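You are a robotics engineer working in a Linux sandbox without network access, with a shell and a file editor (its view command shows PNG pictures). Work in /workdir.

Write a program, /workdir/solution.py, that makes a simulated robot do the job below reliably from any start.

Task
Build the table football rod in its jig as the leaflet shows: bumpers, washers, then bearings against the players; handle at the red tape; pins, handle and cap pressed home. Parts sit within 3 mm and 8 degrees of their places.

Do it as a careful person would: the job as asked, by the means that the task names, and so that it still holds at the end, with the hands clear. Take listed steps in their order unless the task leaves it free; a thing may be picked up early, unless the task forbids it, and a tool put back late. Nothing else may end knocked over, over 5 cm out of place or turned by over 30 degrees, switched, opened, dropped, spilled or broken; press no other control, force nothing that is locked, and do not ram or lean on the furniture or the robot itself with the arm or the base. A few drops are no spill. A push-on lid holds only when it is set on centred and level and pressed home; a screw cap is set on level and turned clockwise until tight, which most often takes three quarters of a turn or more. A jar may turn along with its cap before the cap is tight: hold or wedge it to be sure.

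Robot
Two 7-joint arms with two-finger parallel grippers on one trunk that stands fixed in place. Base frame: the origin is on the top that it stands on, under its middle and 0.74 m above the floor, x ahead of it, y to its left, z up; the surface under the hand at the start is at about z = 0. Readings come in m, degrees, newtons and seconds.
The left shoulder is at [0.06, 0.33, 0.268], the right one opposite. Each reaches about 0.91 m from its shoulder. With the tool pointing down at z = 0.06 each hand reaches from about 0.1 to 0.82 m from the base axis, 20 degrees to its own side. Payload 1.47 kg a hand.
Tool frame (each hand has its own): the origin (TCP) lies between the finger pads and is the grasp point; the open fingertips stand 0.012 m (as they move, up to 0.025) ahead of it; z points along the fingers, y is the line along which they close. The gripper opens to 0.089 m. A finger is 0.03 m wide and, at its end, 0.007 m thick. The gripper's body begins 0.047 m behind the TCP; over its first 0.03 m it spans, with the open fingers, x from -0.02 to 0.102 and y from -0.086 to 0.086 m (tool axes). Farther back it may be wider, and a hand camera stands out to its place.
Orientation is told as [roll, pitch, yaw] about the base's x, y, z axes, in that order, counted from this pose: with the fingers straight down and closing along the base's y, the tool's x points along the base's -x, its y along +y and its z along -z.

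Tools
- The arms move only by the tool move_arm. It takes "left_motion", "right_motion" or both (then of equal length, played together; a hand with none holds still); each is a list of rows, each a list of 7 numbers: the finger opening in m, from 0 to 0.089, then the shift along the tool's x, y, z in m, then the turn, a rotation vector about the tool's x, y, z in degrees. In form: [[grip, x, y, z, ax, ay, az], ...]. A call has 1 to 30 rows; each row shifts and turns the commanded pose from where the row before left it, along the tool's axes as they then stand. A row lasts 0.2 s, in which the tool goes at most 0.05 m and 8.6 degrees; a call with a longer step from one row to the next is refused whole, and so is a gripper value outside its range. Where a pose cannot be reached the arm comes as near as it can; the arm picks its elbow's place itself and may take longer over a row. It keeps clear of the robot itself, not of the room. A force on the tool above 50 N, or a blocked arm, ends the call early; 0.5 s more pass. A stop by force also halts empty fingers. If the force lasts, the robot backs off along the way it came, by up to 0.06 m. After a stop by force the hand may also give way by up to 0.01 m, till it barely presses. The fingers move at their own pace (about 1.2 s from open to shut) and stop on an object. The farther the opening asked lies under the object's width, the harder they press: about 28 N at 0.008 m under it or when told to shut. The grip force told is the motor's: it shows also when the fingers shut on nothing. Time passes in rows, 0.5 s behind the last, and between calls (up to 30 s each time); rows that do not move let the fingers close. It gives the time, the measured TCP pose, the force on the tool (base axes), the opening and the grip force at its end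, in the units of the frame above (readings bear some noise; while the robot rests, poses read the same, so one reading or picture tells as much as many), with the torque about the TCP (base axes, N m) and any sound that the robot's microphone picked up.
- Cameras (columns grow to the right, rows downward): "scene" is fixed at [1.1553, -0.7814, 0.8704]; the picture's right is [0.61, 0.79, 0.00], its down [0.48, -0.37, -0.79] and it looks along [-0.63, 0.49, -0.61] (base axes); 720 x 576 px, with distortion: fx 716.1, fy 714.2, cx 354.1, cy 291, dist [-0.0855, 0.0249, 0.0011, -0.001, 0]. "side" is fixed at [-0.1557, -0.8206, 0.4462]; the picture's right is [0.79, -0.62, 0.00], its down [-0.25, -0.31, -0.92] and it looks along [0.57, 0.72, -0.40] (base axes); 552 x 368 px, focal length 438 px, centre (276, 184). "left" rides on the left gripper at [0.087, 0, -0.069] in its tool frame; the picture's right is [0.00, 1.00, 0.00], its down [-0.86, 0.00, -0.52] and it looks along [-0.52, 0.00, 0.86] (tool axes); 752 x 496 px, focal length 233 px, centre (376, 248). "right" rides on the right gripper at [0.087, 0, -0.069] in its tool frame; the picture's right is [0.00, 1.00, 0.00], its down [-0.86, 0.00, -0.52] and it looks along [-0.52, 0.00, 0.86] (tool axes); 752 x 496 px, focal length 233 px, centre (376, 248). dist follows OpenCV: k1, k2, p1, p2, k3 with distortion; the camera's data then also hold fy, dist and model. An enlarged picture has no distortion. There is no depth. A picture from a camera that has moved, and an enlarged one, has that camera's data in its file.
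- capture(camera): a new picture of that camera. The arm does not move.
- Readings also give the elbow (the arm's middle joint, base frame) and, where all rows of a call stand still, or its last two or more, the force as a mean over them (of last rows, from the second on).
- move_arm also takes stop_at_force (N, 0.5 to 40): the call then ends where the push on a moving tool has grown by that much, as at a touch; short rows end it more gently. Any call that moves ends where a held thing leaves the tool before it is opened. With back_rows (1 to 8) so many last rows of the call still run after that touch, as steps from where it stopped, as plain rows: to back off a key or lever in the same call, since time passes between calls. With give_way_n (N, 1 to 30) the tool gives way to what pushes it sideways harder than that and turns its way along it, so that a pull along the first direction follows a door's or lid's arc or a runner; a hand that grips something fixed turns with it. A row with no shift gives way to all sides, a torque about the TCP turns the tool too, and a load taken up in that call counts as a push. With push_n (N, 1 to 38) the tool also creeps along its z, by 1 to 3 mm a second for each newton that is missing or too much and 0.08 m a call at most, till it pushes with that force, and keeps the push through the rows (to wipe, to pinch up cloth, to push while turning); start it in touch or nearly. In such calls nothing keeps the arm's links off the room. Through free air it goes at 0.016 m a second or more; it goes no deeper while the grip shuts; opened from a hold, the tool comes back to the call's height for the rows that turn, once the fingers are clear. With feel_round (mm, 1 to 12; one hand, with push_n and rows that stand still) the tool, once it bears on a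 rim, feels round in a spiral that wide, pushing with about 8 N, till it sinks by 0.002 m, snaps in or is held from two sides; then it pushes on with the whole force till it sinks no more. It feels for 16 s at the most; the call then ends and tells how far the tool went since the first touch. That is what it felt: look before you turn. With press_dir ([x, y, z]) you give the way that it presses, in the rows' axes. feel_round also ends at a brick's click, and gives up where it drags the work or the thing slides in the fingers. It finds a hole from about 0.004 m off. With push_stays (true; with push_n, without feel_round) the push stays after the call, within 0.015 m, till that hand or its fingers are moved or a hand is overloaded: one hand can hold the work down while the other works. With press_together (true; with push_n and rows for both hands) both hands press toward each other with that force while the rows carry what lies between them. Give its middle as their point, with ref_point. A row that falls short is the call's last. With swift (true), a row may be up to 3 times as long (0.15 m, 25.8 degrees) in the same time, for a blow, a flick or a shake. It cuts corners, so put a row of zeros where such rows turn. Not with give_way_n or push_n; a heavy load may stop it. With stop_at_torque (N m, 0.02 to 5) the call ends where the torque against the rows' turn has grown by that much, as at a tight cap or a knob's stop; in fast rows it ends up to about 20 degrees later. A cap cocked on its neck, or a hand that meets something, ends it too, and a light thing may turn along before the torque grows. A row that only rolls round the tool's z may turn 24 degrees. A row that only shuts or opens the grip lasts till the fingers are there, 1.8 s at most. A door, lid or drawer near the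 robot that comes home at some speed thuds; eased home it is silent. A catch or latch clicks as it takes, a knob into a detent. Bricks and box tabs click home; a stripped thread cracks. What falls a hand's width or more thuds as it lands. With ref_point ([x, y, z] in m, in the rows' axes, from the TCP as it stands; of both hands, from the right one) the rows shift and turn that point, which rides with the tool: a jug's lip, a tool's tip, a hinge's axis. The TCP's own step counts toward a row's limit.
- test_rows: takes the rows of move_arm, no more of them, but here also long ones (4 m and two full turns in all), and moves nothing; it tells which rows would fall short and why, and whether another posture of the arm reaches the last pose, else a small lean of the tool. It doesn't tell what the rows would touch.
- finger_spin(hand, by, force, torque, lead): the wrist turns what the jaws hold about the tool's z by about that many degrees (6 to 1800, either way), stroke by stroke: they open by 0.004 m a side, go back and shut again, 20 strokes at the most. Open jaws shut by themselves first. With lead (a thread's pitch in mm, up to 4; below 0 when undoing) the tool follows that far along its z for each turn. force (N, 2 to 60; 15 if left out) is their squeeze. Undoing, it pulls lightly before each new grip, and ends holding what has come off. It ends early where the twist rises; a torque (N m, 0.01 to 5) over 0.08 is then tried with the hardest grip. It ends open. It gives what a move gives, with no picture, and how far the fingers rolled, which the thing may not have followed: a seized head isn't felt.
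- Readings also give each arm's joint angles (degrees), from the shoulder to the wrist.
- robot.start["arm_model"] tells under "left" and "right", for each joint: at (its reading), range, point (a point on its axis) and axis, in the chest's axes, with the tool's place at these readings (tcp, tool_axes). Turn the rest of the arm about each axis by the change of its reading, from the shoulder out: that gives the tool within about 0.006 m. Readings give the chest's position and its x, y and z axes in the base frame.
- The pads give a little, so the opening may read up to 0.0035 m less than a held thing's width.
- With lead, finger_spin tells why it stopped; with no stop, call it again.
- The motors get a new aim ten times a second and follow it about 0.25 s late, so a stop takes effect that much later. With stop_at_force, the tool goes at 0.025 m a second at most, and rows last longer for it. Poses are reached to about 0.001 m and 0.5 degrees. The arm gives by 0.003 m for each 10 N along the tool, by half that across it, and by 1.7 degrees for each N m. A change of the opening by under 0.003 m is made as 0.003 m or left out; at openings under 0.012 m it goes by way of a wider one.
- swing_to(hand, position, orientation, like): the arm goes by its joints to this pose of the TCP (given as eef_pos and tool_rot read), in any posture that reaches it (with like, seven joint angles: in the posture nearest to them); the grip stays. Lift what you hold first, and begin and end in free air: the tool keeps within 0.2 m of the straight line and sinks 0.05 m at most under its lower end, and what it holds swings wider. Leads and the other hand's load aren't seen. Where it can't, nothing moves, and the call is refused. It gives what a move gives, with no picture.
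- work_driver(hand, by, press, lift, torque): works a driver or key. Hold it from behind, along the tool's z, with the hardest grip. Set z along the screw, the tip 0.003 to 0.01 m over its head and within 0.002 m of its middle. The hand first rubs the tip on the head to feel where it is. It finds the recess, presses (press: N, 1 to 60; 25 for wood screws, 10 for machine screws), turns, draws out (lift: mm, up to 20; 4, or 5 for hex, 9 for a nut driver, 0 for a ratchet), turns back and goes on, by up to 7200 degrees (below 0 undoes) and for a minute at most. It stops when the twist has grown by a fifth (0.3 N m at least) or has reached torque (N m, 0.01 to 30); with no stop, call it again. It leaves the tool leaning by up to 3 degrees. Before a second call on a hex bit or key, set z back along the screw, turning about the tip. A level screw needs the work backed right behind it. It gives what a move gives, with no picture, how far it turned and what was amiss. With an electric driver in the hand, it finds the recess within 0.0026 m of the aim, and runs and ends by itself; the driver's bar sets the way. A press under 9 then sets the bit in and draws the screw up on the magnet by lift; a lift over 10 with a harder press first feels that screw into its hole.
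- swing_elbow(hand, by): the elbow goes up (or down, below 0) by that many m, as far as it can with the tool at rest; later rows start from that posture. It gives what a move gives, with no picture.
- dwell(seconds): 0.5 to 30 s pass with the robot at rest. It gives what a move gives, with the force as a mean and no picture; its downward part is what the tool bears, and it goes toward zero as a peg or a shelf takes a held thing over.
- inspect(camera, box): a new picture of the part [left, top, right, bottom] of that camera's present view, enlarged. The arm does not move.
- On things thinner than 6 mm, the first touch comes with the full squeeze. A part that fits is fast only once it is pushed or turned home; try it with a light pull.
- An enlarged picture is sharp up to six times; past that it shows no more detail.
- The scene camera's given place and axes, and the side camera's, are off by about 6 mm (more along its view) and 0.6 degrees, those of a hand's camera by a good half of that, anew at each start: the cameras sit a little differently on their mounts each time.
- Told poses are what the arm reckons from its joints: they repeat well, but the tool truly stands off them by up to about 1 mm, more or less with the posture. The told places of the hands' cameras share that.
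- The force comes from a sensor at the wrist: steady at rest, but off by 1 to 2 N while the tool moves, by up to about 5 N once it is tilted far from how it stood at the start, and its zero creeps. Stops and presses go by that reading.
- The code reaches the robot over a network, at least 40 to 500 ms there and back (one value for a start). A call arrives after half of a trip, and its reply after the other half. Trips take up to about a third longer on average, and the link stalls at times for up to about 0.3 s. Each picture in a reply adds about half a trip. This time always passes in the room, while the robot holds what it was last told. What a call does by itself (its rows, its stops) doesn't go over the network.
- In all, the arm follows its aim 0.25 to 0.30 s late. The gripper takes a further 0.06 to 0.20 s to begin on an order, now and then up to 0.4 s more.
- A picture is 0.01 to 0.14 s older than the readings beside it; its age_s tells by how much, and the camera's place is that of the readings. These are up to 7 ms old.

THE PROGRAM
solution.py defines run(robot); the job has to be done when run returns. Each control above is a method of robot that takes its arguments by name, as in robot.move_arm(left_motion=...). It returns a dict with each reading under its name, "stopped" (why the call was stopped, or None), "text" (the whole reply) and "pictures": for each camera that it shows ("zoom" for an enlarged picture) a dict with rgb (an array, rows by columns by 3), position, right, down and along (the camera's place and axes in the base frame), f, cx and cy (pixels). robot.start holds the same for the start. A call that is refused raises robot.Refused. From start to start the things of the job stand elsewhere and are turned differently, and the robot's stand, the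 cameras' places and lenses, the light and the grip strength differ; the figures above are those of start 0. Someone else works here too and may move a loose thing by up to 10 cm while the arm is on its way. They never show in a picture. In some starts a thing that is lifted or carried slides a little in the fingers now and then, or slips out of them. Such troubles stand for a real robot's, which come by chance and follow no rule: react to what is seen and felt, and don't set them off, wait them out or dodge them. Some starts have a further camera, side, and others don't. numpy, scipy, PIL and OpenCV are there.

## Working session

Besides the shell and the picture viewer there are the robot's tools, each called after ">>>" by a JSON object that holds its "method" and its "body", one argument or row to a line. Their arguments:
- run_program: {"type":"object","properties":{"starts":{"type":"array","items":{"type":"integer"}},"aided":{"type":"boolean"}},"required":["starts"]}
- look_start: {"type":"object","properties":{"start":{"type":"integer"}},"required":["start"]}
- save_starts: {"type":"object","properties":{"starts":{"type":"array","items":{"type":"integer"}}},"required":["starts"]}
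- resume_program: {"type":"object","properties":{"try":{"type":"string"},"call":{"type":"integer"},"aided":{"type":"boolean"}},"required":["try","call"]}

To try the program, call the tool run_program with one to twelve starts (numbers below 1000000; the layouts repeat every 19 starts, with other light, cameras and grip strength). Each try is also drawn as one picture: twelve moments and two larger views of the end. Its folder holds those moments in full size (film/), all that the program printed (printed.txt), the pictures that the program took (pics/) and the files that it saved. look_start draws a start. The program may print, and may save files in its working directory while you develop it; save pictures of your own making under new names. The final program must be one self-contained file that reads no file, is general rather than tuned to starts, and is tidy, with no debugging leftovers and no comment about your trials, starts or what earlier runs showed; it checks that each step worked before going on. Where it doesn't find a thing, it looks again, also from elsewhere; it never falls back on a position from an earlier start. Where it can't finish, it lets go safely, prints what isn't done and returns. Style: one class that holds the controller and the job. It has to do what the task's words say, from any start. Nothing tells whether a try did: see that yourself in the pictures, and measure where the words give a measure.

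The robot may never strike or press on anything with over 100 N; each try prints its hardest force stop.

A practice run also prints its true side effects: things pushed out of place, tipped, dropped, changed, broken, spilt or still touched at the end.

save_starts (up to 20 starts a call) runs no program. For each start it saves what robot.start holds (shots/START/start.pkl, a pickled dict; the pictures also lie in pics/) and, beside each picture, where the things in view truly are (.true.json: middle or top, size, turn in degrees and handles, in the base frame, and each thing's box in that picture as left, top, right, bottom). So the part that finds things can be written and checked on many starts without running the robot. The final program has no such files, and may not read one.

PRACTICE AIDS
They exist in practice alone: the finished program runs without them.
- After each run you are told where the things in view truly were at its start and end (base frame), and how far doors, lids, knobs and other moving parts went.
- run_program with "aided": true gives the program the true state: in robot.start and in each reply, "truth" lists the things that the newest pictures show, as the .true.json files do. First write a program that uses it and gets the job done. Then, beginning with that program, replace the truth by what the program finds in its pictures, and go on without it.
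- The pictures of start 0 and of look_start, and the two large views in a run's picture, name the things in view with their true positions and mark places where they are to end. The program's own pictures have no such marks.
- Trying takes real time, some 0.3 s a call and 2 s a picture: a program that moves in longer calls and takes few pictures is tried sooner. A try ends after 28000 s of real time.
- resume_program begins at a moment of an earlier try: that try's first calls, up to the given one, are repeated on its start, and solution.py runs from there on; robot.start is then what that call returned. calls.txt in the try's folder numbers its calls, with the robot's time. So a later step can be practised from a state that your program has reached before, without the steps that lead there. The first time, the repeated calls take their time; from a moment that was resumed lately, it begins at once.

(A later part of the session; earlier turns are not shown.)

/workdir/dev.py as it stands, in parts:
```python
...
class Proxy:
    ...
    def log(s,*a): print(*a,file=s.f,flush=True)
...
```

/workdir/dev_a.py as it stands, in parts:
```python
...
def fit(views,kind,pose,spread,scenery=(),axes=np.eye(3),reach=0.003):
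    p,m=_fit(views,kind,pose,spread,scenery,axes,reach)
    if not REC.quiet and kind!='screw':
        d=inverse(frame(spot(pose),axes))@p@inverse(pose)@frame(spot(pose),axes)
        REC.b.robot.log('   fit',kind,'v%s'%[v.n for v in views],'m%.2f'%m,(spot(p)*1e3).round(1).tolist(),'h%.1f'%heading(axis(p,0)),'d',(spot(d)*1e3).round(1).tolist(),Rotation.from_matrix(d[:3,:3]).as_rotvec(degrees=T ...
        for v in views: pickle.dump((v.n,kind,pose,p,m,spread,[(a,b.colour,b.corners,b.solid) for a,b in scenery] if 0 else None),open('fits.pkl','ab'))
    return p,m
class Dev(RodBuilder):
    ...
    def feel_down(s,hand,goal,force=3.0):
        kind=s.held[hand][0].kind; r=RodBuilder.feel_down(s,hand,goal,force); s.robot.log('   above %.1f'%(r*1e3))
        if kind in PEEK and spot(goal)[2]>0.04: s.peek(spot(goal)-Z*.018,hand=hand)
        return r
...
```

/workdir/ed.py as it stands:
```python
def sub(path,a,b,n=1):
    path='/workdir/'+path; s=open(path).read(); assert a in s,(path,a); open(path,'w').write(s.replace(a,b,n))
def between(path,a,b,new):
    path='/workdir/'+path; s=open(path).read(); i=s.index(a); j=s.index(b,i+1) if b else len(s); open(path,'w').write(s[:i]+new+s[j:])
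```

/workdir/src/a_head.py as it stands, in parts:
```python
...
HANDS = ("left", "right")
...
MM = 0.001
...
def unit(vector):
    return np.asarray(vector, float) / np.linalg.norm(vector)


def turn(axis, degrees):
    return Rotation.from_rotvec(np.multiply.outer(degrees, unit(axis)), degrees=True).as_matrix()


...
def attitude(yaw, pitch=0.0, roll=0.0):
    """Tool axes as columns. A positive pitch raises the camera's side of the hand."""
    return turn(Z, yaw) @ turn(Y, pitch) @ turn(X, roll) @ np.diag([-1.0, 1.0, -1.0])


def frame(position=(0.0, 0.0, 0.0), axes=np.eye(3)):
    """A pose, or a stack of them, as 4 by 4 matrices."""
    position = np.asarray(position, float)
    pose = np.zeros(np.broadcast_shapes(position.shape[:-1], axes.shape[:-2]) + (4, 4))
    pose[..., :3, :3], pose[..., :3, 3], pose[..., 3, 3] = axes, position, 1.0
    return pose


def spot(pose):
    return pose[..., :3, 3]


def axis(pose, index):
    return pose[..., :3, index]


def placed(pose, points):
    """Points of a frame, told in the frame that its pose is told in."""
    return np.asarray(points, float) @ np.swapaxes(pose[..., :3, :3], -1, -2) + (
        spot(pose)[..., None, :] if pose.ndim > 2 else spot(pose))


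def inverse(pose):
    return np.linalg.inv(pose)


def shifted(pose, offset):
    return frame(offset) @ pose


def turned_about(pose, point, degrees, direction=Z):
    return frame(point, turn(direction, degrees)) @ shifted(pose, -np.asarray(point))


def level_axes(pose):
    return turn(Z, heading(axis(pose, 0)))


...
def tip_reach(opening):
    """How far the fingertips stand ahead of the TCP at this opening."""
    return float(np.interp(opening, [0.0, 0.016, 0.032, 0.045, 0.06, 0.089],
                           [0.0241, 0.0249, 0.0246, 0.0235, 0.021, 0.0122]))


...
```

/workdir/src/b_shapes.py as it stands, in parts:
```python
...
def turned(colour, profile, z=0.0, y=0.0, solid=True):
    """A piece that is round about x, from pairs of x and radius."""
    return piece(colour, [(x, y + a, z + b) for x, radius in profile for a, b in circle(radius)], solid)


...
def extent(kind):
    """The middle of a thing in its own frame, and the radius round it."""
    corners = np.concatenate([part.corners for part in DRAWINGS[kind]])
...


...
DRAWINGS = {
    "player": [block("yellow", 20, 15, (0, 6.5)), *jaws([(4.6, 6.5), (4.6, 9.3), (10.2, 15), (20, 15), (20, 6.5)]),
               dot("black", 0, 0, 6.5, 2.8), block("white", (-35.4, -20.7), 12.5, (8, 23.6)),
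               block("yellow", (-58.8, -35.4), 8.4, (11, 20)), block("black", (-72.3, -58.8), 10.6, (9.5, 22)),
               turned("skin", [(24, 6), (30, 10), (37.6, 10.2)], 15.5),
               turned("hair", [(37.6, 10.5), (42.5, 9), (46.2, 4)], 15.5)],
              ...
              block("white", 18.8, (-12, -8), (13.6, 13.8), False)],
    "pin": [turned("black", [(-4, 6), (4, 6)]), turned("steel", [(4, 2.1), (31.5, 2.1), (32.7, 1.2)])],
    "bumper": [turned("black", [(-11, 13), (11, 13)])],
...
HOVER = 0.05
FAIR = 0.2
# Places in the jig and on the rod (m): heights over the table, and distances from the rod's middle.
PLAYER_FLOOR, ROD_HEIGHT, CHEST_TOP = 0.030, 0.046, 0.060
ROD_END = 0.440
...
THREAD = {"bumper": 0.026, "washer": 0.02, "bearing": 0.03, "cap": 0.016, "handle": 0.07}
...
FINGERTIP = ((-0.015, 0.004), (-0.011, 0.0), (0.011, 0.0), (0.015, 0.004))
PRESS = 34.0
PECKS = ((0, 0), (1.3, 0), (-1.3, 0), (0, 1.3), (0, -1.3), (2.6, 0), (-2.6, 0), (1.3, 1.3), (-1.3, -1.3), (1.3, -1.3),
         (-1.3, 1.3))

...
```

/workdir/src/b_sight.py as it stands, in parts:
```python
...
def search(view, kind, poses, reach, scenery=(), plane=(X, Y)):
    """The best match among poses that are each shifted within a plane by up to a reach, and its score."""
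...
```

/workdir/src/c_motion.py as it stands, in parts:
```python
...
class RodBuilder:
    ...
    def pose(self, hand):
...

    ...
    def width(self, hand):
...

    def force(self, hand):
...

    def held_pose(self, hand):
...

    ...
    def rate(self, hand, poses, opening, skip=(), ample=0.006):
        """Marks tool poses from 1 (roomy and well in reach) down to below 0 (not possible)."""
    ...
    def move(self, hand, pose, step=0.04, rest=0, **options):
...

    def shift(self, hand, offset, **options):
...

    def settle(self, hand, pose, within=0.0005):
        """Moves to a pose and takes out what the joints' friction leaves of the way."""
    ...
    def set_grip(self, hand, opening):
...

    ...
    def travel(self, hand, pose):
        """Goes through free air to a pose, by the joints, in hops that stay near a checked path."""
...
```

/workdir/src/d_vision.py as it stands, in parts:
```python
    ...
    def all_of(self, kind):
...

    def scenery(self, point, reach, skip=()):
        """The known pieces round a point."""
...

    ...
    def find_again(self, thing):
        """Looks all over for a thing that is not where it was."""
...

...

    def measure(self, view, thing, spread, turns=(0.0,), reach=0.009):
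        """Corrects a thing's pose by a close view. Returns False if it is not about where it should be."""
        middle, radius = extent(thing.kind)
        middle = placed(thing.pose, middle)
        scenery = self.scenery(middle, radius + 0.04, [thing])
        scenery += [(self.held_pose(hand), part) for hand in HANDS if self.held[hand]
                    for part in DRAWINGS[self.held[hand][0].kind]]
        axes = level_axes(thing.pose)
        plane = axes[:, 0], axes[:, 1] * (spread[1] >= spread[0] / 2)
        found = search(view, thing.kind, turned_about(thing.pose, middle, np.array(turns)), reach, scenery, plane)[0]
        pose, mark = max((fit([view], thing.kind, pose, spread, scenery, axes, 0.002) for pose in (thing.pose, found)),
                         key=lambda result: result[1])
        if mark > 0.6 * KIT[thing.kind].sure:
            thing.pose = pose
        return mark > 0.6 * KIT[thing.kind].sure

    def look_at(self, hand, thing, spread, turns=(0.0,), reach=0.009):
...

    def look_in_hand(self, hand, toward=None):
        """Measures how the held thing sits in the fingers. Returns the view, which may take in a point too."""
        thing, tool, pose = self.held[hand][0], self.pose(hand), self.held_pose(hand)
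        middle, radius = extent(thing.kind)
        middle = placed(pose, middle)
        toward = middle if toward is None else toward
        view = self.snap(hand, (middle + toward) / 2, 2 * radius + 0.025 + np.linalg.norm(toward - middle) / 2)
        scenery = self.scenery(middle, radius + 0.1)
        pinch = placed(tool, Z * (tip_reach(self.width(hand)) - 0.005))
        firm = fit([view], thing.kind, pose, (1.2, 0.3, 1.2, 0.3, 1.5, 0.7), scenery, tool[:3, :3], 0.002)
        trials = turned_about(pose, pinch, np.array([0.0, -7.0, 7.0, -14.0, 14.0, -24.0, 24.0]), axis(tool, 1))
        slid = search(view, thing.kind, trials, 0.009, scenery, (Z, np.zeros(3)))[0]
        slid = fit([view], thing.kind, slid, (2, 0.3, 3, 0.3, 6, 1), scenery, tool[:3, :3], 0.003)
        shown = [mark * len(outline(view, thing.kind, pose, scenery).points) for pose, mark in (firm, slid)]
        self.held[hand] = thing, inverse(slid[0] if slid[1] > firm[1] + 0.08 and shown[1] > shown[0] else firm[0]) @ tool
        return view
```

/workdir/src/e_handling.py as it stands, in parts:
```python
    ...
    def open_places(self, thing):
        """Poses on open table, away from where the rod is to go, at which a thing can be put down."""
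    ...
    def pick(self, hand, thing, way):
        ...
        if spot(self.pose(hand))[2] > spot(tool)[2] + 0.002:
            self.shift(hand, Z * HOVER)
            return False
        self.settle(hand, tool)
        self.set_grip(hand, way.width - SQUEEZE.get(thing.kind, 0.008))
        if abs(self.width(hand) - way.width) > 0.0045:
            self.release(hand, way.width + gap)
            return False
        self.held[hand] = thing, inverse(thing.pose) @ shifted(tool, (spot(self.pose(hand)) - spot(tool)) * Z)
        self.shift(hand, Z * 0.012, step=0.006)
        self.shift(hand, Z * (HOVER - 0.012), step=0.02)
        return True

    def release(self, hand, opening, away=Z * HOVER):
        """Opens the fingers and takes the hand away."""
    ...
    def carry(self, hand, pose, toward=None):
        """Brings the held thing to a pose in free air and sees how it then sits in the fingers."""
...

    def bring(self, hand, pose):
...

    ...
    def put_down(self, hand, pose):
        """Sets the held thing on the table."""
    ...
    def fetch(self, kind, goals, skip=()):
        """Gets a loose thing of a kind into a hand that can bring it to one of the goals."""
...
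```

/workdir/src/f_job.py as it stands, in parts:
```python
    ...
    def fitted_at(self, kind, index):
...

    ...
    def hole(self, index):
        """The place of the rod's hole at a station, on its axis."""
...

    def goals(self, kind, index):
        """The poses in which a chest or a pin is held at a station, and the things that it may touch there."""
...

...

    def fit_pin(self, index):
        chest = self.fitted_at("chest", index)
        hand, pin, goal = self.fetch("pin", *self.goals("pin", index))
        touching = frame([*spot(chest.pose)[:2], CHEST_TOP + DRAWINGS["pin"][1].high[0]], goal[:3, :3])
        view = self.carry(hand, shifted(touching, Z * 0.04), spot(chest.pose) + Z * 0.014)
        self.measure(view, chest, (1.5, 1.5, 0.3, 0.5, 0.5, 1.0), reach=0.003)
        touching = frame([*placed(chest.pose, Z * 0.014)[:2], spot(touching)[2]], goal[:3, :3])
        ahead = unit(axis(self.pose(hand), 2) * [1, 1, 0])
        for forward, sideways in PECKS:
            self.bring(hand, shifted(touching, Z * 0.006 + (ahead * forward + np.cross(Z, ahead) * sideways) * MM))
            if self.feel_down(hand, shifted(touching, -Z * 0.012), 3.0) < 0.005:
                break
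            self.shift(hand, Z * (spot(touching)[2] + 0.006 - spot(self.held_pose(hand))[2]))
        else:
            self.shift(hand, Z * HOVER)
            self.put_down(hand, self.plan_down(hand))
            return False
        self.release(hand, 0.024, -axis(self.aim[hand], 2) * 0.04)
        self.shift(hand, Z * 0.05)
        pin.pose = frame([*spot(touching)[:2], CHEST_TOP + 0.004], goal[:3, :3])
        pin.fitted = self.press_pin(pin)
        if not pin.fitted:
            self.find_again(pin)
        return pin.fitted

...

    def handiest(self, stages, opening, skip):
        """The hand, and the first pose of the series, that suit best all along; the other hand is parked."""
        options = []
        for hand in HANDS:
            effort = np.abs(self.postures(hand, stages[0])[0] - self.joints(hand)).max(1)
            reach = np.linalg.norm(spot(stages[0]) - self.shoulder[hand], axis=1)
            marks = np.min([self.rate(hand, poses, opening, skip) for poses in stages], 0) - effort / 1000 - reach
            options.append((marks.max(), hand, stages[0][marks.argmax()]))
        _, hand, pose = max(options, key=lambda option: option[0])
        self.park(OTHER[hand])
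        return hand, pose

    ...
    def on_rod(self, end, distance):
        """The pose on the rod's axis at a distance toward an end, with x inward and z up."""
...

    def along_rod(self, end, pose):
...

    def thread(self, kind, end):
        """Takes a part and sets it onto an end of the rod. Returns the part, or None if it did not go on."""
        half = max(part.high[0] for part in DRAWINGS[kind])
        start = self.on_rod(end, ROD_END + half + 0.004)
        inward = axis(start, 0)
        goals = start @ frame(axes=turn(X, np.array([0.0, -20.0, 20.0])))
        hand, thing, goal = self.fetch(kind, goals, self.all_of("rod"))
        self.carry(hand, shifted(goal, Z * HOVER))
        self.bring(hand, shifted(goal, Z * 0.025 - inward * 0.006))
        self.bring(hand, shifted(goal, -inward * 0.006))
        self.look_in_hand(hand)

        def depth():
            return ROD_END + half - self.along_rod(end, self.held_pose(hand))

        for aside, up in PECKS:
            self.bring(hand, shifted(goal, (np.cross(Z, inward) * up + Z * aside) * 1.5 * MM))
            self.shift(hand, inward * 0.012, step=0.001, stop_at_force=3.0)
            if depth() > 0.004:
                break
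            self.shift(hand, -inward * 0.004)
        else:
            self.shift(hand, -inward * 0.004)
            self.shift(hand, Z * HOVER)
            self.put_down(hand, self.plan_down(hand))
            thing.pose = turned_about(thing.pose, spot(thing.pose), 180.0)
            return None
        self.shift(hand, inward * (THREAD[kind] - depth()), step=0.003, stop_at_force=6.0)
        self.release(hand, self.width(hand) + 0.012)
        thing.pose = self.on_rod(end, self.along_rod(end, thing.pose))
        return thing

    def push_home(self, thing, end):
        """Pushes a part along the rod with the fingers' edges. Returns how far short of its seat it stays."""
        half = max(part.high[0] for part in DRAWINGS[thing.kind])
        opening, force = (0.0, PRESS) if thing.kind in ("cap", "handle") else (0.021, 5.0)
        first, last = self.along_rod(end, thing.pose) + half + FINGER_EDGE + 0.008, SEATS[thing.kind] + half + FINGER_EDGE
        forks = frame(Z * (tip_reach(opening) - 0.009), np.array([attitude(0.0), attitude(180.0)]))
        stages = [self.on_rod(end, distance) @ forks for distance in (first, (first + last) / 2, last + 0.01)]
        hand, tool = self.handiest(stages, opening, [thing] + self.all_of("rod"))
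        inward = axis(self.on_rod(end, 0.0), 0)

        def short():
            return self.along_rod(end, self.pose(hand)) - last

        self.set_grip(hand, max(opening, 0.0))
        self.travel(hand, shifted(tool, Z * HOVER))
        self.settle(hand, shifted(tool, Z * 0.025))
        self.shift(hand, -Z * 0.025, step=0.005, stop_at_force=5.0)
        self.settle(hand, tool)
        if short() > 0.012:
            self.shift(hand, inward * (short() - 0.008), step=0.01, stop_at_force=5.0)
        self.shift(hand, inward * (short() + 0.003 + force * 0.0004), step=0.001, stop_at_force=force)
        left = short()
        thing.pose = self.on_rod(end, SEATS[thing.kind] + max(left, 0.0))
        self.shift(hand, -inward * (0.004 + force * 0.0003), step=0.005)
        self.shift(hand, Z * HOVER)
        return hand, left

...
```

View /workdir/pics/m0.png

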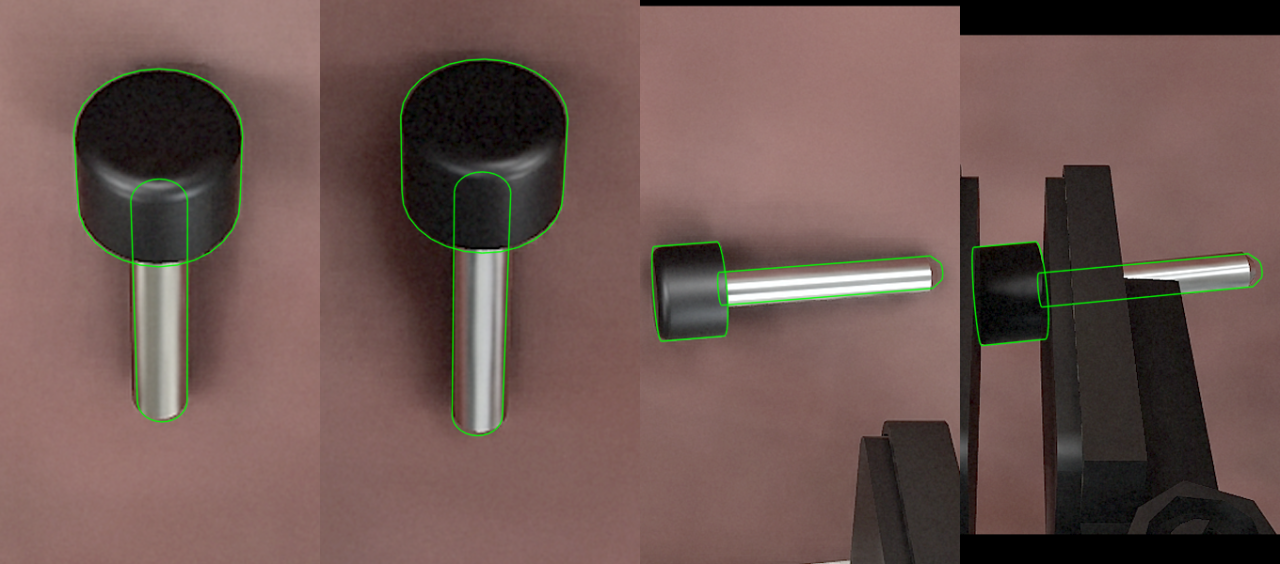

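```bash
cd /workdir && python3 - <<'E'
from ed import *
sub('src/b_shapes.py','''    "pin": [turned("black", [(-4, 6), (4, 6)]), turned("steel", [(4, 2.1), (31.5, 2.1), (32.7, 1.2)])],''',
'''    "pin": [turned("black", [(-4, 5.3), (-3.2, 6), (4, 6)]), turned("steel", [(4, 2.15), (31.3, 2.15), (33, 1)])],''')
between('src/f_job.py','''    def fit_pin(self''','''    def handiest(''','''    def set_pin(self, index):
        """Takes a pin and starts it in the holes of a chest and the rod. Returns it, or None if it did not go in."""
        chest = self.fitted_at("chest", index)
        hand, pin, goal = self.fetch("pin", *self.goals("pin", index))
        self.look_in_hand(hand)
        height = CHEST_TOP + DRAWINGS["pin"][1].high[0]
        ahead = unit(axis(goal @ self.held[hand][1], 2) * [1, 1, 0])
        along = axis(self.all_of("rod")[0].pose, 0)

        def depth():
            return height - spot(self.held_pose(hand))[2]

        for forward, sideways in PECKS[:5]:
            over = frame([*spot(chest.pose)[:2], height + 0.04], goal[:3, :3])
            view = self.carry(hand, over, spot(chest.pose) + Z * 0.014)
            self.measure(view, chest, (1.5, 3, 0.3, 0.5, 0.5, 1.0), reach=0.012)
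            touching = frame([*placed(chest.pose, Z * 0.014)[:2], height], goal[:3, :3])
            self.bring(hand, shifted(touching, Z * 0.006 + (ahead * forward + np.cross(Z, ahead) * sideways) * MM))
            self.feel_down(hand, shifted(touching, -Z * 0.012))
            for slide in (0.0, 0.0012, -0.0012, 0.0024, -0.0024):
                if 0.004 < depth() < 0.008:
                    self.shift(hand, Z * 0.002)
                    self.shift(hand, along * (slide + (self.hole(index) - spot(self.held_pose(hand))) @ along), step=0.003)
                    self.feel_down(hand, shifted(touching, -Z * 0.012))
            if depth() >= 0.008:
                self.shift(hand, -Z * (0.018 - depth()), step=0.001, stop_at_force=10.0)
                self.release(hand, 0.024, -axis(self.aim[hand], 2) * 0.04)
                self.shift(hand, Z * 0.05)
                pin.pose = frame(spot(pin.pose), goal[:3, :3])
                return pin
            self.shift(hand, Z * (depth() + 0.02), step=0.005)
        self.put_down(hand, self.plan_down(hand))
        return None

    def plan_down(self, hand):
        """The best open place for the thing that a hand holds."""
        thing, grasp = self.held[hand]
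        places = self.open_places(thing)
        return places[self.rate(hand, places @ grasp, self.opening[hand] + 0.02).argmax()]

    def press(self, hand, offset, force):
        """Pushes slowly along a way till the force is reached."""
        return self.shift(hand, offset, step=max(0.001, np.linalg.norm(offset) / 29), stop_at_force=force)

    def fit_pin(self, index):
        """Starts a pin, unless one stands in this chest already, and presses it home with the shut fingers."""
        standing = [pin for pin in self.all_of("pin") if np.linalg.norm(spot(pin.pose) - self.hole(index)) < 0.045
                    and axis(pin.pose, 0)[2] < -0.9]
        pin = standing[0] if standing else self.set_pin(index)
        if pin is None:
            return False
        home = frame([*spot(pin.pose)[:2], CHEST_TOP + 0.004], pin.pose[:3, :3])
        tools = frame(spot(home) + Z * (0.004 + tip_reach(0.0)), np.array([attitude(yaw) for yaw in range(0, 360, 45)]))
        hand, tool = self.handiest([tools, shifted(tools, Z * HOVER)], 0.0, [pin])

        def proud():
            return spot(self.pose(hand))[2] - spot(tool)[2]

        self.set_grip(hand, 0.0)
        self.travel(hand, shifted(tool, Z * HOVER))
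        self.settle(hand, shifted(tool, Z * 0.028))
        self.press(hand, -Z * 0.034, 4.0)
        if proud() > -0.003:
            self.press(hand, -Z * (proud() + PRESS * GIVE + 0.003), PRESS)
        pin.pose = shifted(home, Z * proud())
        self.shift(hand, Z * HOVER)
        self.set_grip(hand, 0.04)
        if spot(pin.pose)[2] < spot(home)[2] - 0.003 or not self.look_at(hand, pin, (2, 2, 0.3, 0, 0, 0), reach=0.006):
            self.find_again(pin)
            return False
        pin.fitted = spot(pin.pose)[2] < spot(home)[2] + 0.002
        return pin.fitted

''')
sub('src/b_shapes.py','PRESS = 34.0\n','PRESS = 34.0\nGIVE = 0.0003\n')
between('src/d_vision.py','''        trials = turned_about(pose, pinch''','''        shown = [''','''        pivots = float(axis(pose, 0)[2] > -0.9)
        turns = np.unique(np.array([0.0, -7.0, 7.0, -14.0, 14.0, -24.0, 24.0]) * pivots)
        slid = search(view, thing.kind, turned_about(pose, pinch, turns, axis(tool, 1)), 0.009, scenery, (Z, np.zeros(3)))[0]
        slid = fit([view], thing.kind, slid, (2, 0.3, 3 * pivots, 0.3, 6 * pivots, 1), scenery, tool[:3, :3], 0.003)
''')
sub('src/e_handling.py','''inverse(thing.pose) @ shifted(tool, (spot(self.pose(hand)) - spot(tool)) * Z)''','''inverse(thing.pose) @ tool @ frame(spot(inverse(tool) @ self.pose(hand)) * [1, 0, 1])''')
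sub('src/f_job.py','''        self.shift(hand, inward * (short() + 0.003 + force * 0.0004), step=0.001, stop_at_force=force)''','''        self.press(hand, inward * (short() + 0.003 + force * GIVE), force)''')
E
echo "def run(robot): again(robot,'022','pin_3',until='washer at the handle end')" > dev_r.py; ./build.sh dev.py dev_a.py dev_r.py
```

```text
(no output)
```

>>> {"method": "resume_program", "body": {
  "try": "022_start0",
  "call": 465
}}

```text
start 0: the program ran to its end; ended at 1103 s after 291 calls; force stops 1, the hardest at 50 N; side effects: none; picture: runs/025_start0/film.png
truly, at the start (base frame, m): football player middle [0.297, 0.191, 0.013], turned -80.0 degrees; player chest middle [0.409, -0.06, 0.007], turned 160.0 degrees; football player middle [0.39, 0.269, 0.013], turned -92.0 degrees; player chest middle [0.125, 0.084, 0.007], turned 155.0 degrees; football player middle [0.366, 0.362, 0.013], turned -84.0 degrees; player chest middle [0.454, -0.184, 0.007], turned 79.0 degrees; player rod middle [0.188, -0.07, 0.022], turned 90.0 degrees; rod bumper middle [0.405, -0.27, 0.019], turned 90.0 degrees; rod bumper middle [0.473, -0.27, 0.019], turned 90.0 degrees; rod washer middle [0.405, -0.318, 0.021], turned 90.0 degrees; rod washer middle [0.473, -0.318, 0.021], turned 90.0 degrees; rod bearing middle [0.405, -0.366, 0.025], turned -126.0 degrees; rod bearing middle [0.473, -0.366, 0.025], turned -126.0 degrees; end cap middle [0.473, -0.439, 0.017], turned -90.0 degrees; push pin middle [0.572, -0.318, 0.004], turned 173.0 degrees; push pin middle [0.611, -0.364, 0.004], turned 61.0 degrees
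truly, at the end (base frame, m): football player middle [0.296, -0.071, 0.043], turned -90.0 degrees; player chest middle [0.31, -0.071, 0.053], turned -90.0 degrees; football player middle [0.297, -0.241, 0.043], turned -90.0 degrees; player chest middle [0.309, 0.099, 0.053], turned 90.0 degrees; football player middle [0.295, 0.099, 0.043], turned -90.0 degrees; player chest middle [0.31, -0.24, 0.053], turned -91.0 degrees; player rod middle [0.31, -0.071, 0.045], turned 0.0 degrees; rod bumper middle [0.31, -0.273, 0.045], turned 0.0 degrees; rod bumper middle [0.309, 0.13, 0.045], turned -180.0 degrees; rod washer middle [0.405, -0.318, 0.021], turned 90.0 degrees; rod washer middle [0.473, -0.318, 0.021], turned 90.0 degrees; rod bearing middle [0.405, -0.366, 0.025], turned -126.0 degrees; rod bearing middle [0.473, -0.366, 0.025], turned -126.0 degrees; end cap middle [0.473, -0.439, 0.017], turned -90.0 degrees; push pin middle [0.309, 0.099, 0.05], turned -59.0 degrees; push pin middle [0.31, -0.241, 0.05], turned -76.0 degrees
```

```bash
cd /workdir && cat > lg.sh <<'E'
#!/bin/bash
# lg.sh PATTERN [n] [run prefix]: grep a run's log (newest by default); FROM=pattern starts there
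d=$(ls -d /workdir/runs/${3}* | tail -1); awk -v p="${FROM:-.}" '$0~p{f=1} f' $d/log.txt | grep -v '<settle' | grep -E "$1" | sed -e 's/play<//; s/move<//; s/shift<//; s/stops so far.*//; s/stopped in row \([0-9]*\) ([a-z]* hand): the force on the tool changed.*/r\1/; s/{.stop_at_force.: \([0-9.]*\)}/<\1N>/; s/<logged//; s/<insist//g; s/, /,/g; s/-0\.0\([],]\)/0\1/g; s/\([[,]\)0\.0\([],]\)/\10\2/g' | cut -c1-${W:-170} | ${CUT:-tail} -${2:-30}
E
./lg.sh 'PLAN|fit |STEP|feel_down|press|STOP|DETECT|thread|push_home|CHECK' 70
```

```text
601 904s push_home<fit_on_end <5.0N> R p[309.8,-305.1,62.1] r[-0.1,0.1,90.1] F[0.1,0.5,0.3] w20.9/0   
602 907s press<push_home <5.0N> R p[309.6,-296.4,61.7] r[-0.1,0.1,90.0] F[0.4,0,0.2] w20.9/0  STOP r12
603 908s push_home<fit_on_end  R p[309.4,-302.5,61.7] r[-0.1,0.1,90.1] F[0.2,0.7,0.8] w20.9/0   
604 909s push_home<fit_on_end  R p[309.1,-302.3,111.9] r[-0.2,0.1,90.0] F[0.3,0.1,0.5] w20.9/0   
   fit bumper v[68] m0.76 [309.5,-271.1,46.1] h89.9 d [-0.5,-0.1,0.1] [0,0,0]
   fit bumper v[68] m0.76 [309.5,-271.1,46.1] h89.9 d [-2.0,-0.1,0.1] [0,0,0]
STEP bumper at the handle end True
CHECKPOINT ck_bumper_at_the_cap_end 606
  PLAN bumper 1 right via [140.   0.  13.] 0.55 w26 dem0.00
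607 915s set_grip<pick<fetch<thread  R p[309.1,-302.4,111.8] r[-0.1,0.1,90.0] F[0.5,0.2,0.4] w45.6/0   
608 920s swing<travel<pick<fetch<thread  R p[473.0,-269.6,87.7] r[0.1,-0.1,-90.0] F[0.2,0.9,0.5] w45.6/0 q[5,3,3,139,0,38,-81]  
609 920s travel<pick<fetch<thread  R p[472.9,-269.6,87.8] r[0.1,-0.1,-90.1] F[0.2,0.8,0.4] w45.6/0   
   fit bumper v[69] m0.74 [472.7,-269.4,19.0] h-89.7 d [0.2,0.1,0] [0,0.0,0.3]
   fit bumper v[69] m0.74 [472.7,-269.4,19.0] h-89.7 d [0.2,0.1,0] [0,0.0,0.3]
622 934s set_grip<pick<fetch<thread  R p[472.8,-269.7,38.4] r[-0.1,-0.1,-89.6] F[0.5,0.7,0.9] w24.7/5   
   fit bumper v[70] m0.91 [139.3,1.3,63.8] h119.9 d [-1.7,0.1,-0.4] [0,0.3,0]
   fit bumper v[70] m0.91 [139.3,1.3,64.0] h119.9 d [-1.8,0.1,0.9] [0,3.5,0]
634 952s feel_down<feel_down <2.0N> R p[140.9,-1.4,31.5] r[0.2,-0.4,119.9] F[0.2,0.6,0.3] w24.7/5  STOP r11
  PLAN bumper 1 left direct 1.18 w26 dem0.00
642 963s set_grip<pick<fetch<thread  L p[179.9,600.6,270.2] r[-0.2,0.2,-120.0] F[-0.6,0.1,0] w46.1/0   
643 965s swing<travel<pick<fetch<thread  L p[369.4,434.8,208.3] r[-0.4,0,-160.2] F[-1.2,0.1,0.3] w46.1/0 q[-18,-27,0,146,0,61,2]  
644 967s swing<travel<pick<fetch<thread  L p[357.8,166.0,143.9] r[0,0.1,160.0] F[-0.7,0.1,0.1] w46.1/0 q[28,-18,1,150,0,48,8]  
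645 968s swing<travel<pick<fetch<thread  L p[139.7,0.4,81.4] r[-0.3,-0.1,120.2] F[-0.7,-0.1,0] w46.1/0 q[77,-9,-1,154,-1,35,17]  
646 969s travel<pick<fetch<thread  L p[140.1,0.1,82.1] r[0,0.0,120.2] F[-0.3,-0.1,0.1] w46.1/0   
   fit bumper v[71] m0.84 [139.6,0.3,13.0] h119.2 d [0.5,0.2,0] [0,0.0,-0.8]
   fit bumper v[71] m0.84 [139.6,0.3,13.0] h119.2 d [0.5,0.2,0] [0,0.0,-0.8]
655 980s set_grip<pick<fetch<thread  L p[139.6,0.6,31.6] r[0,-0.1,119.2] F[-1.0,0,0.0] w24.7/4   
658 983s swing<travel<carry<thread<fit_on_end  L p[140.2,2.3,122.5] r[0,0.0,119.2] F[-0.8,0,-0.2] w24.7/4 q[76,-16,1,152,0,44,15]  
659 985s swing<travel<carry<thread<fit_on_end  L p[314.8,169.1,133.7] r[-8.5,-5.6,-164.9] F[-1.2,-0.6,-0.7] w24.7/4 q[32,-17,1,149,-1,58,49]  
660 987s swing<travel<carry<thread<fit_on_end  L p[316.0,385.3,153.9] r[-20.2,0,-89.9] F[-0.7,0.2,-0.1] w24.7/5 q[-10,-18,0,147,-3,72,82]  
661 988s swing<travel<carry<thread<fit_on_end  L p[315.9,385.5,113.1] r[-20.1,0.1,-90.1] F[-0.3,0,-0.1] w24.7/4 q[-10,-14,0,150,-4,64,83]  
662 989s travel<carry<thread<fit_on_end  L p[315.8,385.6,113.3] r[-20.0,0.1,-90.1] F[-0.7,0.2,-0.2] w24.7/4   
   fit bumper v[72] m0.90 [309.4,386.1,95.5] h-90.2 d [0.7,0.1,0.3] [0,0.4,0]
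   fit bumper v[72] m0.90 [309.8,386.4,96.1] h-92.9 d [1.2,-0.3,-1.8] [0,-6.1,0.1]
670 inspect left enlarge<enlarge<snap<look_in_hand<thread
   fit bumper v[73] m0.75 [309.9,391.7,46.4] h-90.2 d [0.4,0,0] [0,0.5,0]
   fit bumper v[73] m0.77 [310.3,392.9,48.4] h-93.7 d [1.8,0.3,-0.5] [0,-2.6,-0.3]
675 1002s thread<fit_on_end <3.0N> L p[316.0,378.2,63.0] r[-20.2,-0.7,-89.9] F[-0.3,0.2,-0.3] w24.7/4  STOP r10
676 1002s thread<fit_on_end  L p[316.1,382.4,63.4] r[-20.2,-0.7,-89.9] F[-0.5,0.2,-0.3] w24.7/4   
678 1006s thread<fit_on_end <3.0N> L p[316.7,379.5,65.5] r[-20.2,-0.7,-89.9] F[-0.2,0.2,-0.2] w24.7/4  STOP r7
679 1006s thread<fit_on_end  L p[316.2,384.2,66.4] r[-20.1,-0.7,-89.9] F[-0.6,0.1,-0.4] w24.7/4   
687 1015s thread<fit_on_end <3.0N> L p[316.9,377.5,61.8] r[-20.2,-0.7,-90.0] F[-0.5,0.2,0] w24.7/4  STOP r9
688 1016s thread<fit_on_end  L p[316.5,381.6,61.8] r[-20.2,-0.7,-90.0] F[-0.5,-0.1,-0.4] w24.7/5   
694 1023s thread<fit_on_end <3.0N> L p[317.6,377.6,63.4] r[-20.2,-0.7,-90.0] F[-0.5,0.6,-0.2] w24.7/4  STOP r9
695 1024s thread<fit_on_end  L p[318.1,381.7,63.4] r[-20.2,-0.7,-89.9] F[0,0.2,-0.2] w24.7/4   
703 1032s thread<fit_on_end <3.0N> L p[314.7,377.9,63.5] r[-20.2,-0.7,-89.9] F[-0.9,0.5,-0.3] w24.7/4  STOP r9
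704 1033s thread<fit_on_end  L p[315.0,382.1,63.5] r[-20.2,-0.7,-89.9] F[-0.6,0.1,-0.1] w24.7/4   
710 1040s thread<fit_on_end <3.0N> L p[316.7,378.6,67.4] r[-20.2,-0.7,-89.9] F[-0.7,-0.1,0] w24.7/4  STOP r9
711 1041s thread<fit_on_end  L p[316.1,382.4,67.3] r[-20.2,-0.7,-90.0] F[-0.5,0.2,0] w24.7/4   
717 1048s thread<fit_on_end <3.0N> L p[316.6,377.9,60.0] r[-20.2,-0.7,-89.9] F[-0.7,0.3,-0.3] w24.7/4  STOP r9
718 1049s thread<fit_on_end  L p[316.4,381.4,60.0] r[-20.2,-0.7,-89.9] F[-0.6,0.4,0] w24.7/4   
725 1057s thread<fit_on_end <3.0N> L p[319.0,377.2,65.5] r[-20.2,-0.7,-90.0] F[-0.4,0.3,-0.2] w24.7/4  STOP r10
726 1058s thread<fit_on_end  L p[319.2,381.7,65.7] r[-20.2,-0.7,-89.9] F[-0.4,0.4,0] w24.7/4   
734 1068s thread<fit_on_end <3.0N> L p[315.2,374.2,61.8] r[-20.2,-0.7,-89.9] F[-0.2,0.7,0] w24.7/4  STOP r12
735 1070s thread<fit_on_end <6.0N> L p[314.6,355.2,62.4] r[-19.8,-0.7,-90.0] F[-0.6,3.4,0.4] w25.9/8   
736 1072s set_grip<release<thread<fit_on_end  L p[314.6,355.1,62.3] r[-20.0,-0.8,-89.8] F[-0.3,0.5,-0.1] w37.7/0   
737 1073s release<thread  L p[314.7,355.1,77.0] r[-19.9,-0.8,-89.8] F[-0.4,0.2,-0.2] w37.7/0   
738 1074s release<thread  L p[314.6,355.3,111.9] r[-19.8,-0.8,-89.8] F[-0.5,0.4,0.4] w37.7/0   
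739 1075s set_grip<push_home<fit_on_end  L p[314.0,355.2,112.3] r[-20.0,-0.8,-89.8] F[-0.5,0.2,0.1] w20.9/0   
740 1076s swing<travel<push_home<fit_on_end  L p[310.2,390.1,112.3] r[-0.3,0.1,-90.2] F[-0.6,-0.3,0.3] w20.9/0 q[-14,-33,1,167,0,46,76]  
741 1077s travel<push_home<fit_on_end  L p[310.1,390.1,112.2] r[0.1,-0.2,-90.2] F[-0.2,-0.1,0.4] w20.9/0   
747 1083s push_home<fit_on_end <5.0N> L p[309.7,389.4,61.5] r[0,-0.2,-90.2] F[-0.7,-0.1,0.1] w20.9/0   
751 1096s push_home<fit_on_end <5.0N> L p[309.4,166.3,61.7] r[0.1,-0.2,-90.2] F[-0.7,0.1,-0.1] w20.9/0   
752 1099s press<push_home <5.0N> L p[309.8,156.4,62.1] r[0.1,0,-90.1] F[-0.8,0.7,0.2] w20.9/0  STOP r14
753 1100s push_home<fit_on_end  L p[310.2,161.8,62.2] r[0.1,-0.1,-90.0] F[-1.0,0.3,-0.2] w20.9/0   
754 1102s push_home<fit_on_end  L p[309.2,162.4,111.8] r[0.2,-0.1,-90.1] F[-1.0,0.2,-0.1] w20.9/0   
   fit bumper v[74] m0.62 [309.0,132.2,46.0] h-90.0 d [-0.8,-0.8,0] [0,0,0]
   fit bumper v[74] m0.62 [309.0,132.2,46.0] h-90.0 d [-0.8,-0.8,0] [0,0,0]
STEP bumper at the cap end True
CHECKPOINT ck_washer_at_the_handle_end 756
```

```bash
cd /workdir && FROM=ck_pin_3 CUT=head ./lg.sh 'fit pin|STEP|feel_down|press|N> .*set_pin|set_pin <|thread.*N>|fit bump' 36
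```

```text
   fit pin v[59] m0.48 [584.8,-320.3,6.5] h169.0 d [-0.5,0.9,0] [0,0,-3.5]
   fit pin v[59] m0.53 [584.9,-320.5,6.5] h173.3 d [0.9,-0.4,0] [0,0,0.8]
   fit pin v[60] m0.59 [152.6,7.8,55.8] h-150.4 d [-0.1,-0.2,0.8] [-0.1,-0.3,0.5]
   fit pin v[60] m0.65 [151.6,9.5,53.7] h-151.2 d [-1.2,-0.2,0.9] [0,-0.6,0.2]
494 748s feel_down<feel_down <2.0N> R p[156.4,0.2,34.3] r[-0.3,0.4,120.6] F[0.5,0.7,0.8] w8.4/28  STOP r11
   fit pin v[61] m0.80 [153.4,8.2,6.5] h-149.9 d [-1.2,-0.4,0] [0,0,0.1]
   fit pin v[61] m0.80 [153.4,8.2,6.5] h-149.9 d [-1.2,-0.4,0] [0,0,0.1]
   fit pin v[62] m0.54 [153.3,7.7,56.8] h-150.1 d [0,-0.3,0.1] [0,0.1,0]
   fit pin v[62] m0.58 [153.2,7.6,56.7] h-150.0 d [-0.1,-0.3,0.2] [0,0.1,-0.1]
   fit pin v[63] m0.45 [310.3,101.0,133.1] h-19.1 d [0.1,0.2,0.1] [0,0,-0.1]
   fit pin v[63] m0.43 [310.6,100.5,134.4] h-11.4 d [-1.8,0.1,0] [0,0,-0.2]
524 787s feel_down<feel_down <3.0N> R p[321.5,82.8,89.5] r[-0.5,74.1,-60.7] F[0.4,0.1,0.2] w11.5/25  STOP r13
545 818s press<fit_pin <4.0N> L p[311.5,100.5,104.6] r[-0.2,-0.1,45.0] F[-0.7,0,-0.1] w0.0/22  STOP r17
546 824s press<fit_pin <34.0N> L p[311.6,100.1,93.0] r[-0.1,-0.1,45.0] F[-1.5,0.9,2.1] w0.0/22  STOP stopped in row 25 (left hand): the force on the tool passed its limit
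   fit pin v[64] m0.91 [310.6,100.1,64.7] h-60.0 d [0,-0.7,0] [0,0.0,0]
   fit pin v[64] m0.91 [310.6,100.1,64.7] h-60.0 d [0,-0.7,0] [0,0.0,0]
STEP pin 3 True
   fit bumper v[65] m0.72 [405.0,-269.5,19.0] h-89.8 d [0.2,0.5,0] [0,0.0,0.5]
   fit bumper v[65] m0.72 [405.0,-269.5,19.0] h-89.8 d [0.2,0.5,0] [0,0.0,0.5]
   fit bumper v[66] m0.87 [309.2,-523.4,96.6] h90.0 d [-1.4,0,-0.1] [0,0.4,0]
   fit bumper v[66] m0.84 [309.2,-523.4,96.4] h90.0 d [-1.6,0,0.0] [0,10.6,0]
   fit bumper v[67] m0.82 [309.0,-529.3,45.9] h90.1 d [-0.1,0.2,0.2] [0,0.4,-0.1]
   fit bumper v[67] m0.83 [309.0,-530.4,47.5] h90.1 d [1.2,0.2,-0.3] [0,-3.4,-0.1]
602 907s press<push_home <5.0N> R p[309.6,-296.4,61.7] r[-0.1,0.1,90.0] F[0.4,0,0.2] w20.9/0  STOP r12
   fit bumper v[68] m0.76 [309.5,-271.1,46.1] h89.9 d [-0.5,-0.1,0.1] [0,0,0]
   fit bumper v[68] m0.76 [309.5,-271.1,46.1] h89.9 d [-2.0,-0.1,0.1] [0,0,0]
STEP bumper at the handle end True
   fit bumper v[69] m0.74 [472.7,-269.4,19.0] h-89.7 d [0.2,0.1,0] [0,0.0,0.3]
   fit bumper v[69] m0.74 [472.7,-269.4,19.0] h-89.7 d [0.2,0.1,0] [0,0.0,0.3]
   fit bumper v[70] m0.91 [139.3,1.3,63.8] h119.9 d [-1.7,0.1,-0.4] [0,0.3,0]
   fit bumper v[70] m0.91 [139.3,1.3,64.0] h119.9 d [-1.8,0.1,0.9] [0,3.5,0]
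634 952s feel_down<feel_down <2.0N> R p[140.9,-1.4,31.5] r[0.2,-0.4,119.9] F[0.2,0.6,0.3] w24.7/5  STOP r11
   fit bumper v[71] m0.84 [139.6,0.3,13.0] h119.2 d [0.5,0.2,0] [0,0.0,-0.8]
   fit bumper v[71] m0.84 [139.6,0.3,13.0] h119.2 d [0.5,0.2,0] [0,0.0,-0.8]
   fit bumper v[72] m0.90 [309.4,386.1,95.5] h-90.2 d [0.7,0.1,0.3] [0,0.4,0]
   fit bumper v[72] m0.90 [309.8,386.4,96.1] h-92.9 d [1.2,-0.3,-1.8] [0,-6.1,0.1]
```

```bash
cd /workdir && python3 - <<'E'
from ed import *
between('src/f_job.py','''    def press(self''','''    def fit_pin(''','''    def press(self, hand, direction, way, force=PRESS):
        """Pushes on in short steps till the force is reached or the tool has gone so far."""
        start, zero = spot(self.pose(hand)), self.force(hand)
        for _ in range(40):
            missing = force - (zero - self.force(hand)) @ direction
            if missing < 1.0 or (spot(self.pose(hand)) - start) @ direction > way:
                break
            if not self.shift(hand, direction * np.clip(missing * GIVE / 2, 0.0007, 0.004), step=0.002):
                break

''')
sub('src/f_job.py','''        self.press(hand, -Z * 0.034, 4.0)
        if proud() > -0.003:
            self.press(hand, -Z * (proud() + PRESS * GIVE + 0.003), PRESS)
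''','''        self.shift(hand, -Z * 0.034, step=0.002, stop_at_force=4.0)
        self.press(hand, -Z, proud() + 0.004)
''')
sub('src/f_job.py','''        self.press(hand, inward * (short() + 0.003 + force * GIVE), force)''','''        self.shift(hand, inward * (short() + 0.004), step=0.001, stop_at_force=5.0)
        if thing.kind in ("cap", "handle"):
            self.press(hand, inward, short() + 0.012)''')
sub('src/f_job.py','''        opening, force = (0.0, PRESS) if thing.kind in ("cap", "handle") else (0.021, 5.0)''','''        opening = 0.0 if thing.kind in ("cap", "handle") else 0.021''')
sub('src/f_job.py','''        self.shift(hand, -inward * (0.004 + force * 0.0003), step=0.005)''','''        self.move(hand, shifted(self.pose(hand), -inward * 0.005), step=0.005)''')
sub('src/b_shapes.py','PRESS = 34.0','PRESS = 32.0')
sub('src/b_shapes.py','0.030, 0.046, 0.060','0.030, 0.0457, 0.060')
between('src/f_job.py','''    def thread(self''','''    def push_home(''','''    def thread(self, kind, end):
        """Takes a part and sets it onto an end of the rod. Returns the part, or None if it did not go on."""
        rod, half = self.all_of("rod")[0], max(part.high[0] for part in DRAWINGS[kind])
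        rolls = frame(axes=turn(X, np.array([0.0, -20.0, 20.0])))
        before = rod.pose
        hand, thing, goal = self.fetch(kind, self.on_rod(end, ROD_END + half + 0.004) @ rolls, [rod])
        view = self.carry(hand, shifted(goal, Z * HOVER), placed(rod.pose, X * end * (ROD_END - 0.03)))
        self.measure_end(view, rod)
        goal = rod.pose @ inverse(before) @ goal
        inward = axis(goal, 0) * np.sign(axis(goal, 0) @ axis(self.on_rod(end, 0.0), 0))
        self.bring(hand, shifted(goal, Z * 0.025 - inward * 0.004))

        def depth():
            return ROD_END + half - self.along_rod(end, self.held_pose(hand))

        for up, aside in PECKS:
            self.bring(hand, shifted(goal, (np.cross(Z, inward) * aside + Z * up) * MM))
            self.shift(hand, inward * 0.016, step=0.001, stop_at_force=6.0)
            if depth() > 0.007:
                break
            self.shift(hand, -inward * (depth() + 0.004), step=0.004)
        else:
            self.shift(hand, Z * HOVER)
            self.put_down(hand, self.plan_down(hand))
            thing.pose = turned_about(thing.pose, spot(thing.pose), 180.0)
            return None
        self.shift(hand, inward * (THREAD[kind] - depth()), step=0.003, stop_at_force=6.0)
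        self.release(hand, self.width(hand) + 0.012)
        thing.pose = self.on_rod(end, self.along_rod(end, thing.pose))
        return thing

    def measure_end(self, view, rod):
        """Corrects the rod's pose, within the play of the pockets, by a view of one of its ends."""
        pose, mark = fit([view], "rod", rod.pose, (0.7, 0.5, 0, 0, 0, 0.25), self.in_the_way(rod), level_axes(rod.pose), 0.004)
        if mark > FAIR:
            rod.pose = pose

''')
between('src/d_vision.py','''        middle, radius = extent(thing.kind)
        middle = placed(thing.pose, middle)
        scenery''','''        axes = level_axes(thing.pose)''','''        middle, scenery = placed(thing.pose, extent(thing.kind)[0]), self.in_the_way(thing)
''')
sub('src/d_vision.py','''    def measure(self''','''    def in_the_way(self, thing):
        """The pieces round a thing and in the hands, which may hide it or lie behind it."""
        middle, radius = extent(thing.kind)
        return self.scenery(placed(thing.pose, middle), radius + 0.04, [thing]) + [
            (self.held_pose(hand), part) for hand in HANDS if self.held[hand] for part in DRAWINGS[self.held[hand][0].kind]]

    def measure(self''')
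E
echo "def run(robot): again(robot,'025','washer_at_the_handle_end')" > dev_r.py; ./build.sh dev.py dev_a.py dev_r.py
```

```text
(no output)
```

>>> {"method": "resume_program", "body": {
  "try": "025_start0",
  "call": 756
}}

```text
start 0: the program ran to its end; ended at 1514 s after 285 calls; force stops 1, the hardest at 50 N; side effects: none; picture: runs/026_start0/film.png
truly, at the start (base frame, m): football player middle [0.297, 0.191, 0.013], turned -80.0 degrees; player chest middle [0.409, -0.06, 0.007], turned 160.0 degrees; football player middle [0.39, 0.269, 0.013], turned -92.0 degrees; player chest middle [0.125, 0.084, 0.007], turned 155.0 degrees; football player middle [0.366, 0.362, 0.013], turned -84.0 degrees; player chest middle [0.454, -0.184, 0.007], turned 79.0 degrees; player rod middle [0.188, -0.07, 0.022], turned 90.0 degrees; rod bumper middle [0.405, -0.27, 0.019], turned 90.0 degrees; rod bumper middle [0.473, -0.27, 0.019], turned 90.0 degrees; rod washer middle [0.405, -0.318, 0.021], turned 90.0 degrees; rod washer middle [0.473, -0.318, 0.021], turned 90.0 degrees; rod bearing middle [0.405, -0.366, 0.025], turned -126.0 degrees; rod bearing middle [0.473, -0.366, 0.025], turned -126.0 degrees; end cap middle [0.473, -0.439, 0.017], turned -90.0 degrees; push pin middle [0.572, -0.318, 0.004], turned 173.0 degrees; push pin middle [0.611, -0.364, 0.004], turned 61.0 degrees
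truly, at the end (base frame, m): football player middle [0.296, -0.07, 0.043], turned -90.0 degrees; player chest middle [0.31, -0.071, 0.053], turned -90.0 degrees; football player middle [0.296, -0.24, 0.043], turned -90.0 degrees; player chest middle [0.31, 0.099, 0.053], turned 90.0 degrees; football player middle [0.296, 0.099, 0.043], turned -90.0 degrees; player chest middle [0.309, -0.24, 0.053], turned -91.0 degrees; player rod middle [0.31, -0.071, 0.045], turned 0.0 degrees; rod bumper middle [0.309, -0.271, 0.045], turned 0.0 degrees; rod bumper middle [0.31, 0.13, 0.045], turned 180.0 degrees; rod washer middle [0.309, -0.285, 0.045], turned 0.0 degrees; rod washer middle [0.31, 0.144, 0.045], turned 180.0 degrees; rod bearing middle [0.31, 0.16, 0.045], turned 0.0 degrees; rod bearing middle [0.309, -0.301, 0.045], turned 0.0 degrees; end cap middle [0.473, -0.439, 0.017], turned -90.0 degrees; push pin middle [0.31, 0.099, 0.05], turned -60.0 degrees; push pin middle [0.309, -0.24, 0.05], turned -77.0 degrees
bearing at the cap end again
bearing at the cap end again
bearing at the cap end again
bearing at the cap end again
bearing at the cap end again
bearing at the cap end again
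Stopped: bearing at the cap end did not pass its check. Not done: bearing at the cap end, cap, handle
```

```bash
cd /workdir; W=150 ./lg.sh 'PLAN|fit rod|STEP|press|DETECT|thread <|LOST' 80
```

```text
  PLAN washer 1 right direct 0.66 w29 dem0.00
  PLAN washer 2 right direct 0.66 w29 dem0.00
   fit rod v[76] m0.26 [309.7,-70.2,46.0] h90.1 d [-0.6,-0.1,0] [0,0,0.2]
STEP washer at the handle end True
  PLAN washer 1 right via [140.   0.  14.] 0.66 w29 dem0.00
  PLAN washer 1 left direct 1.18 w29 dem0.00
   fit rod v[81] m0.40 [309.9,-70.2,46.0] h89.9 d [0,-0.2,0] [0,0,-0.2]
STEP washer at the cap end True
  PLAN bearing 1 right direct 1.20 w39 dem0.00
  PLAN bearing 2 right direct 1.20 w39 dem0.00
   fit rod v[84] m0.45 [309.9,-70.8,46.0] h89.8 d [-0.6,0.1,0] [0,0,-0.1]
STEP bearing at the handle end True
  PLAN bearing 2 right direct 0.70 w39 dem0.10
   fit rod v[87] m0.45 [310.0,-70.9,46.0] h89.6 d [-0.1,-0.1,0] [0,0,-0.2]
STEP bearing at the cap end False
STEP bearing at the cap end False
STEP bearing at the cap end False
STEP bearing at the cap end False
STEP bearing at the cap end False
STEP bearing at the cap end False
```

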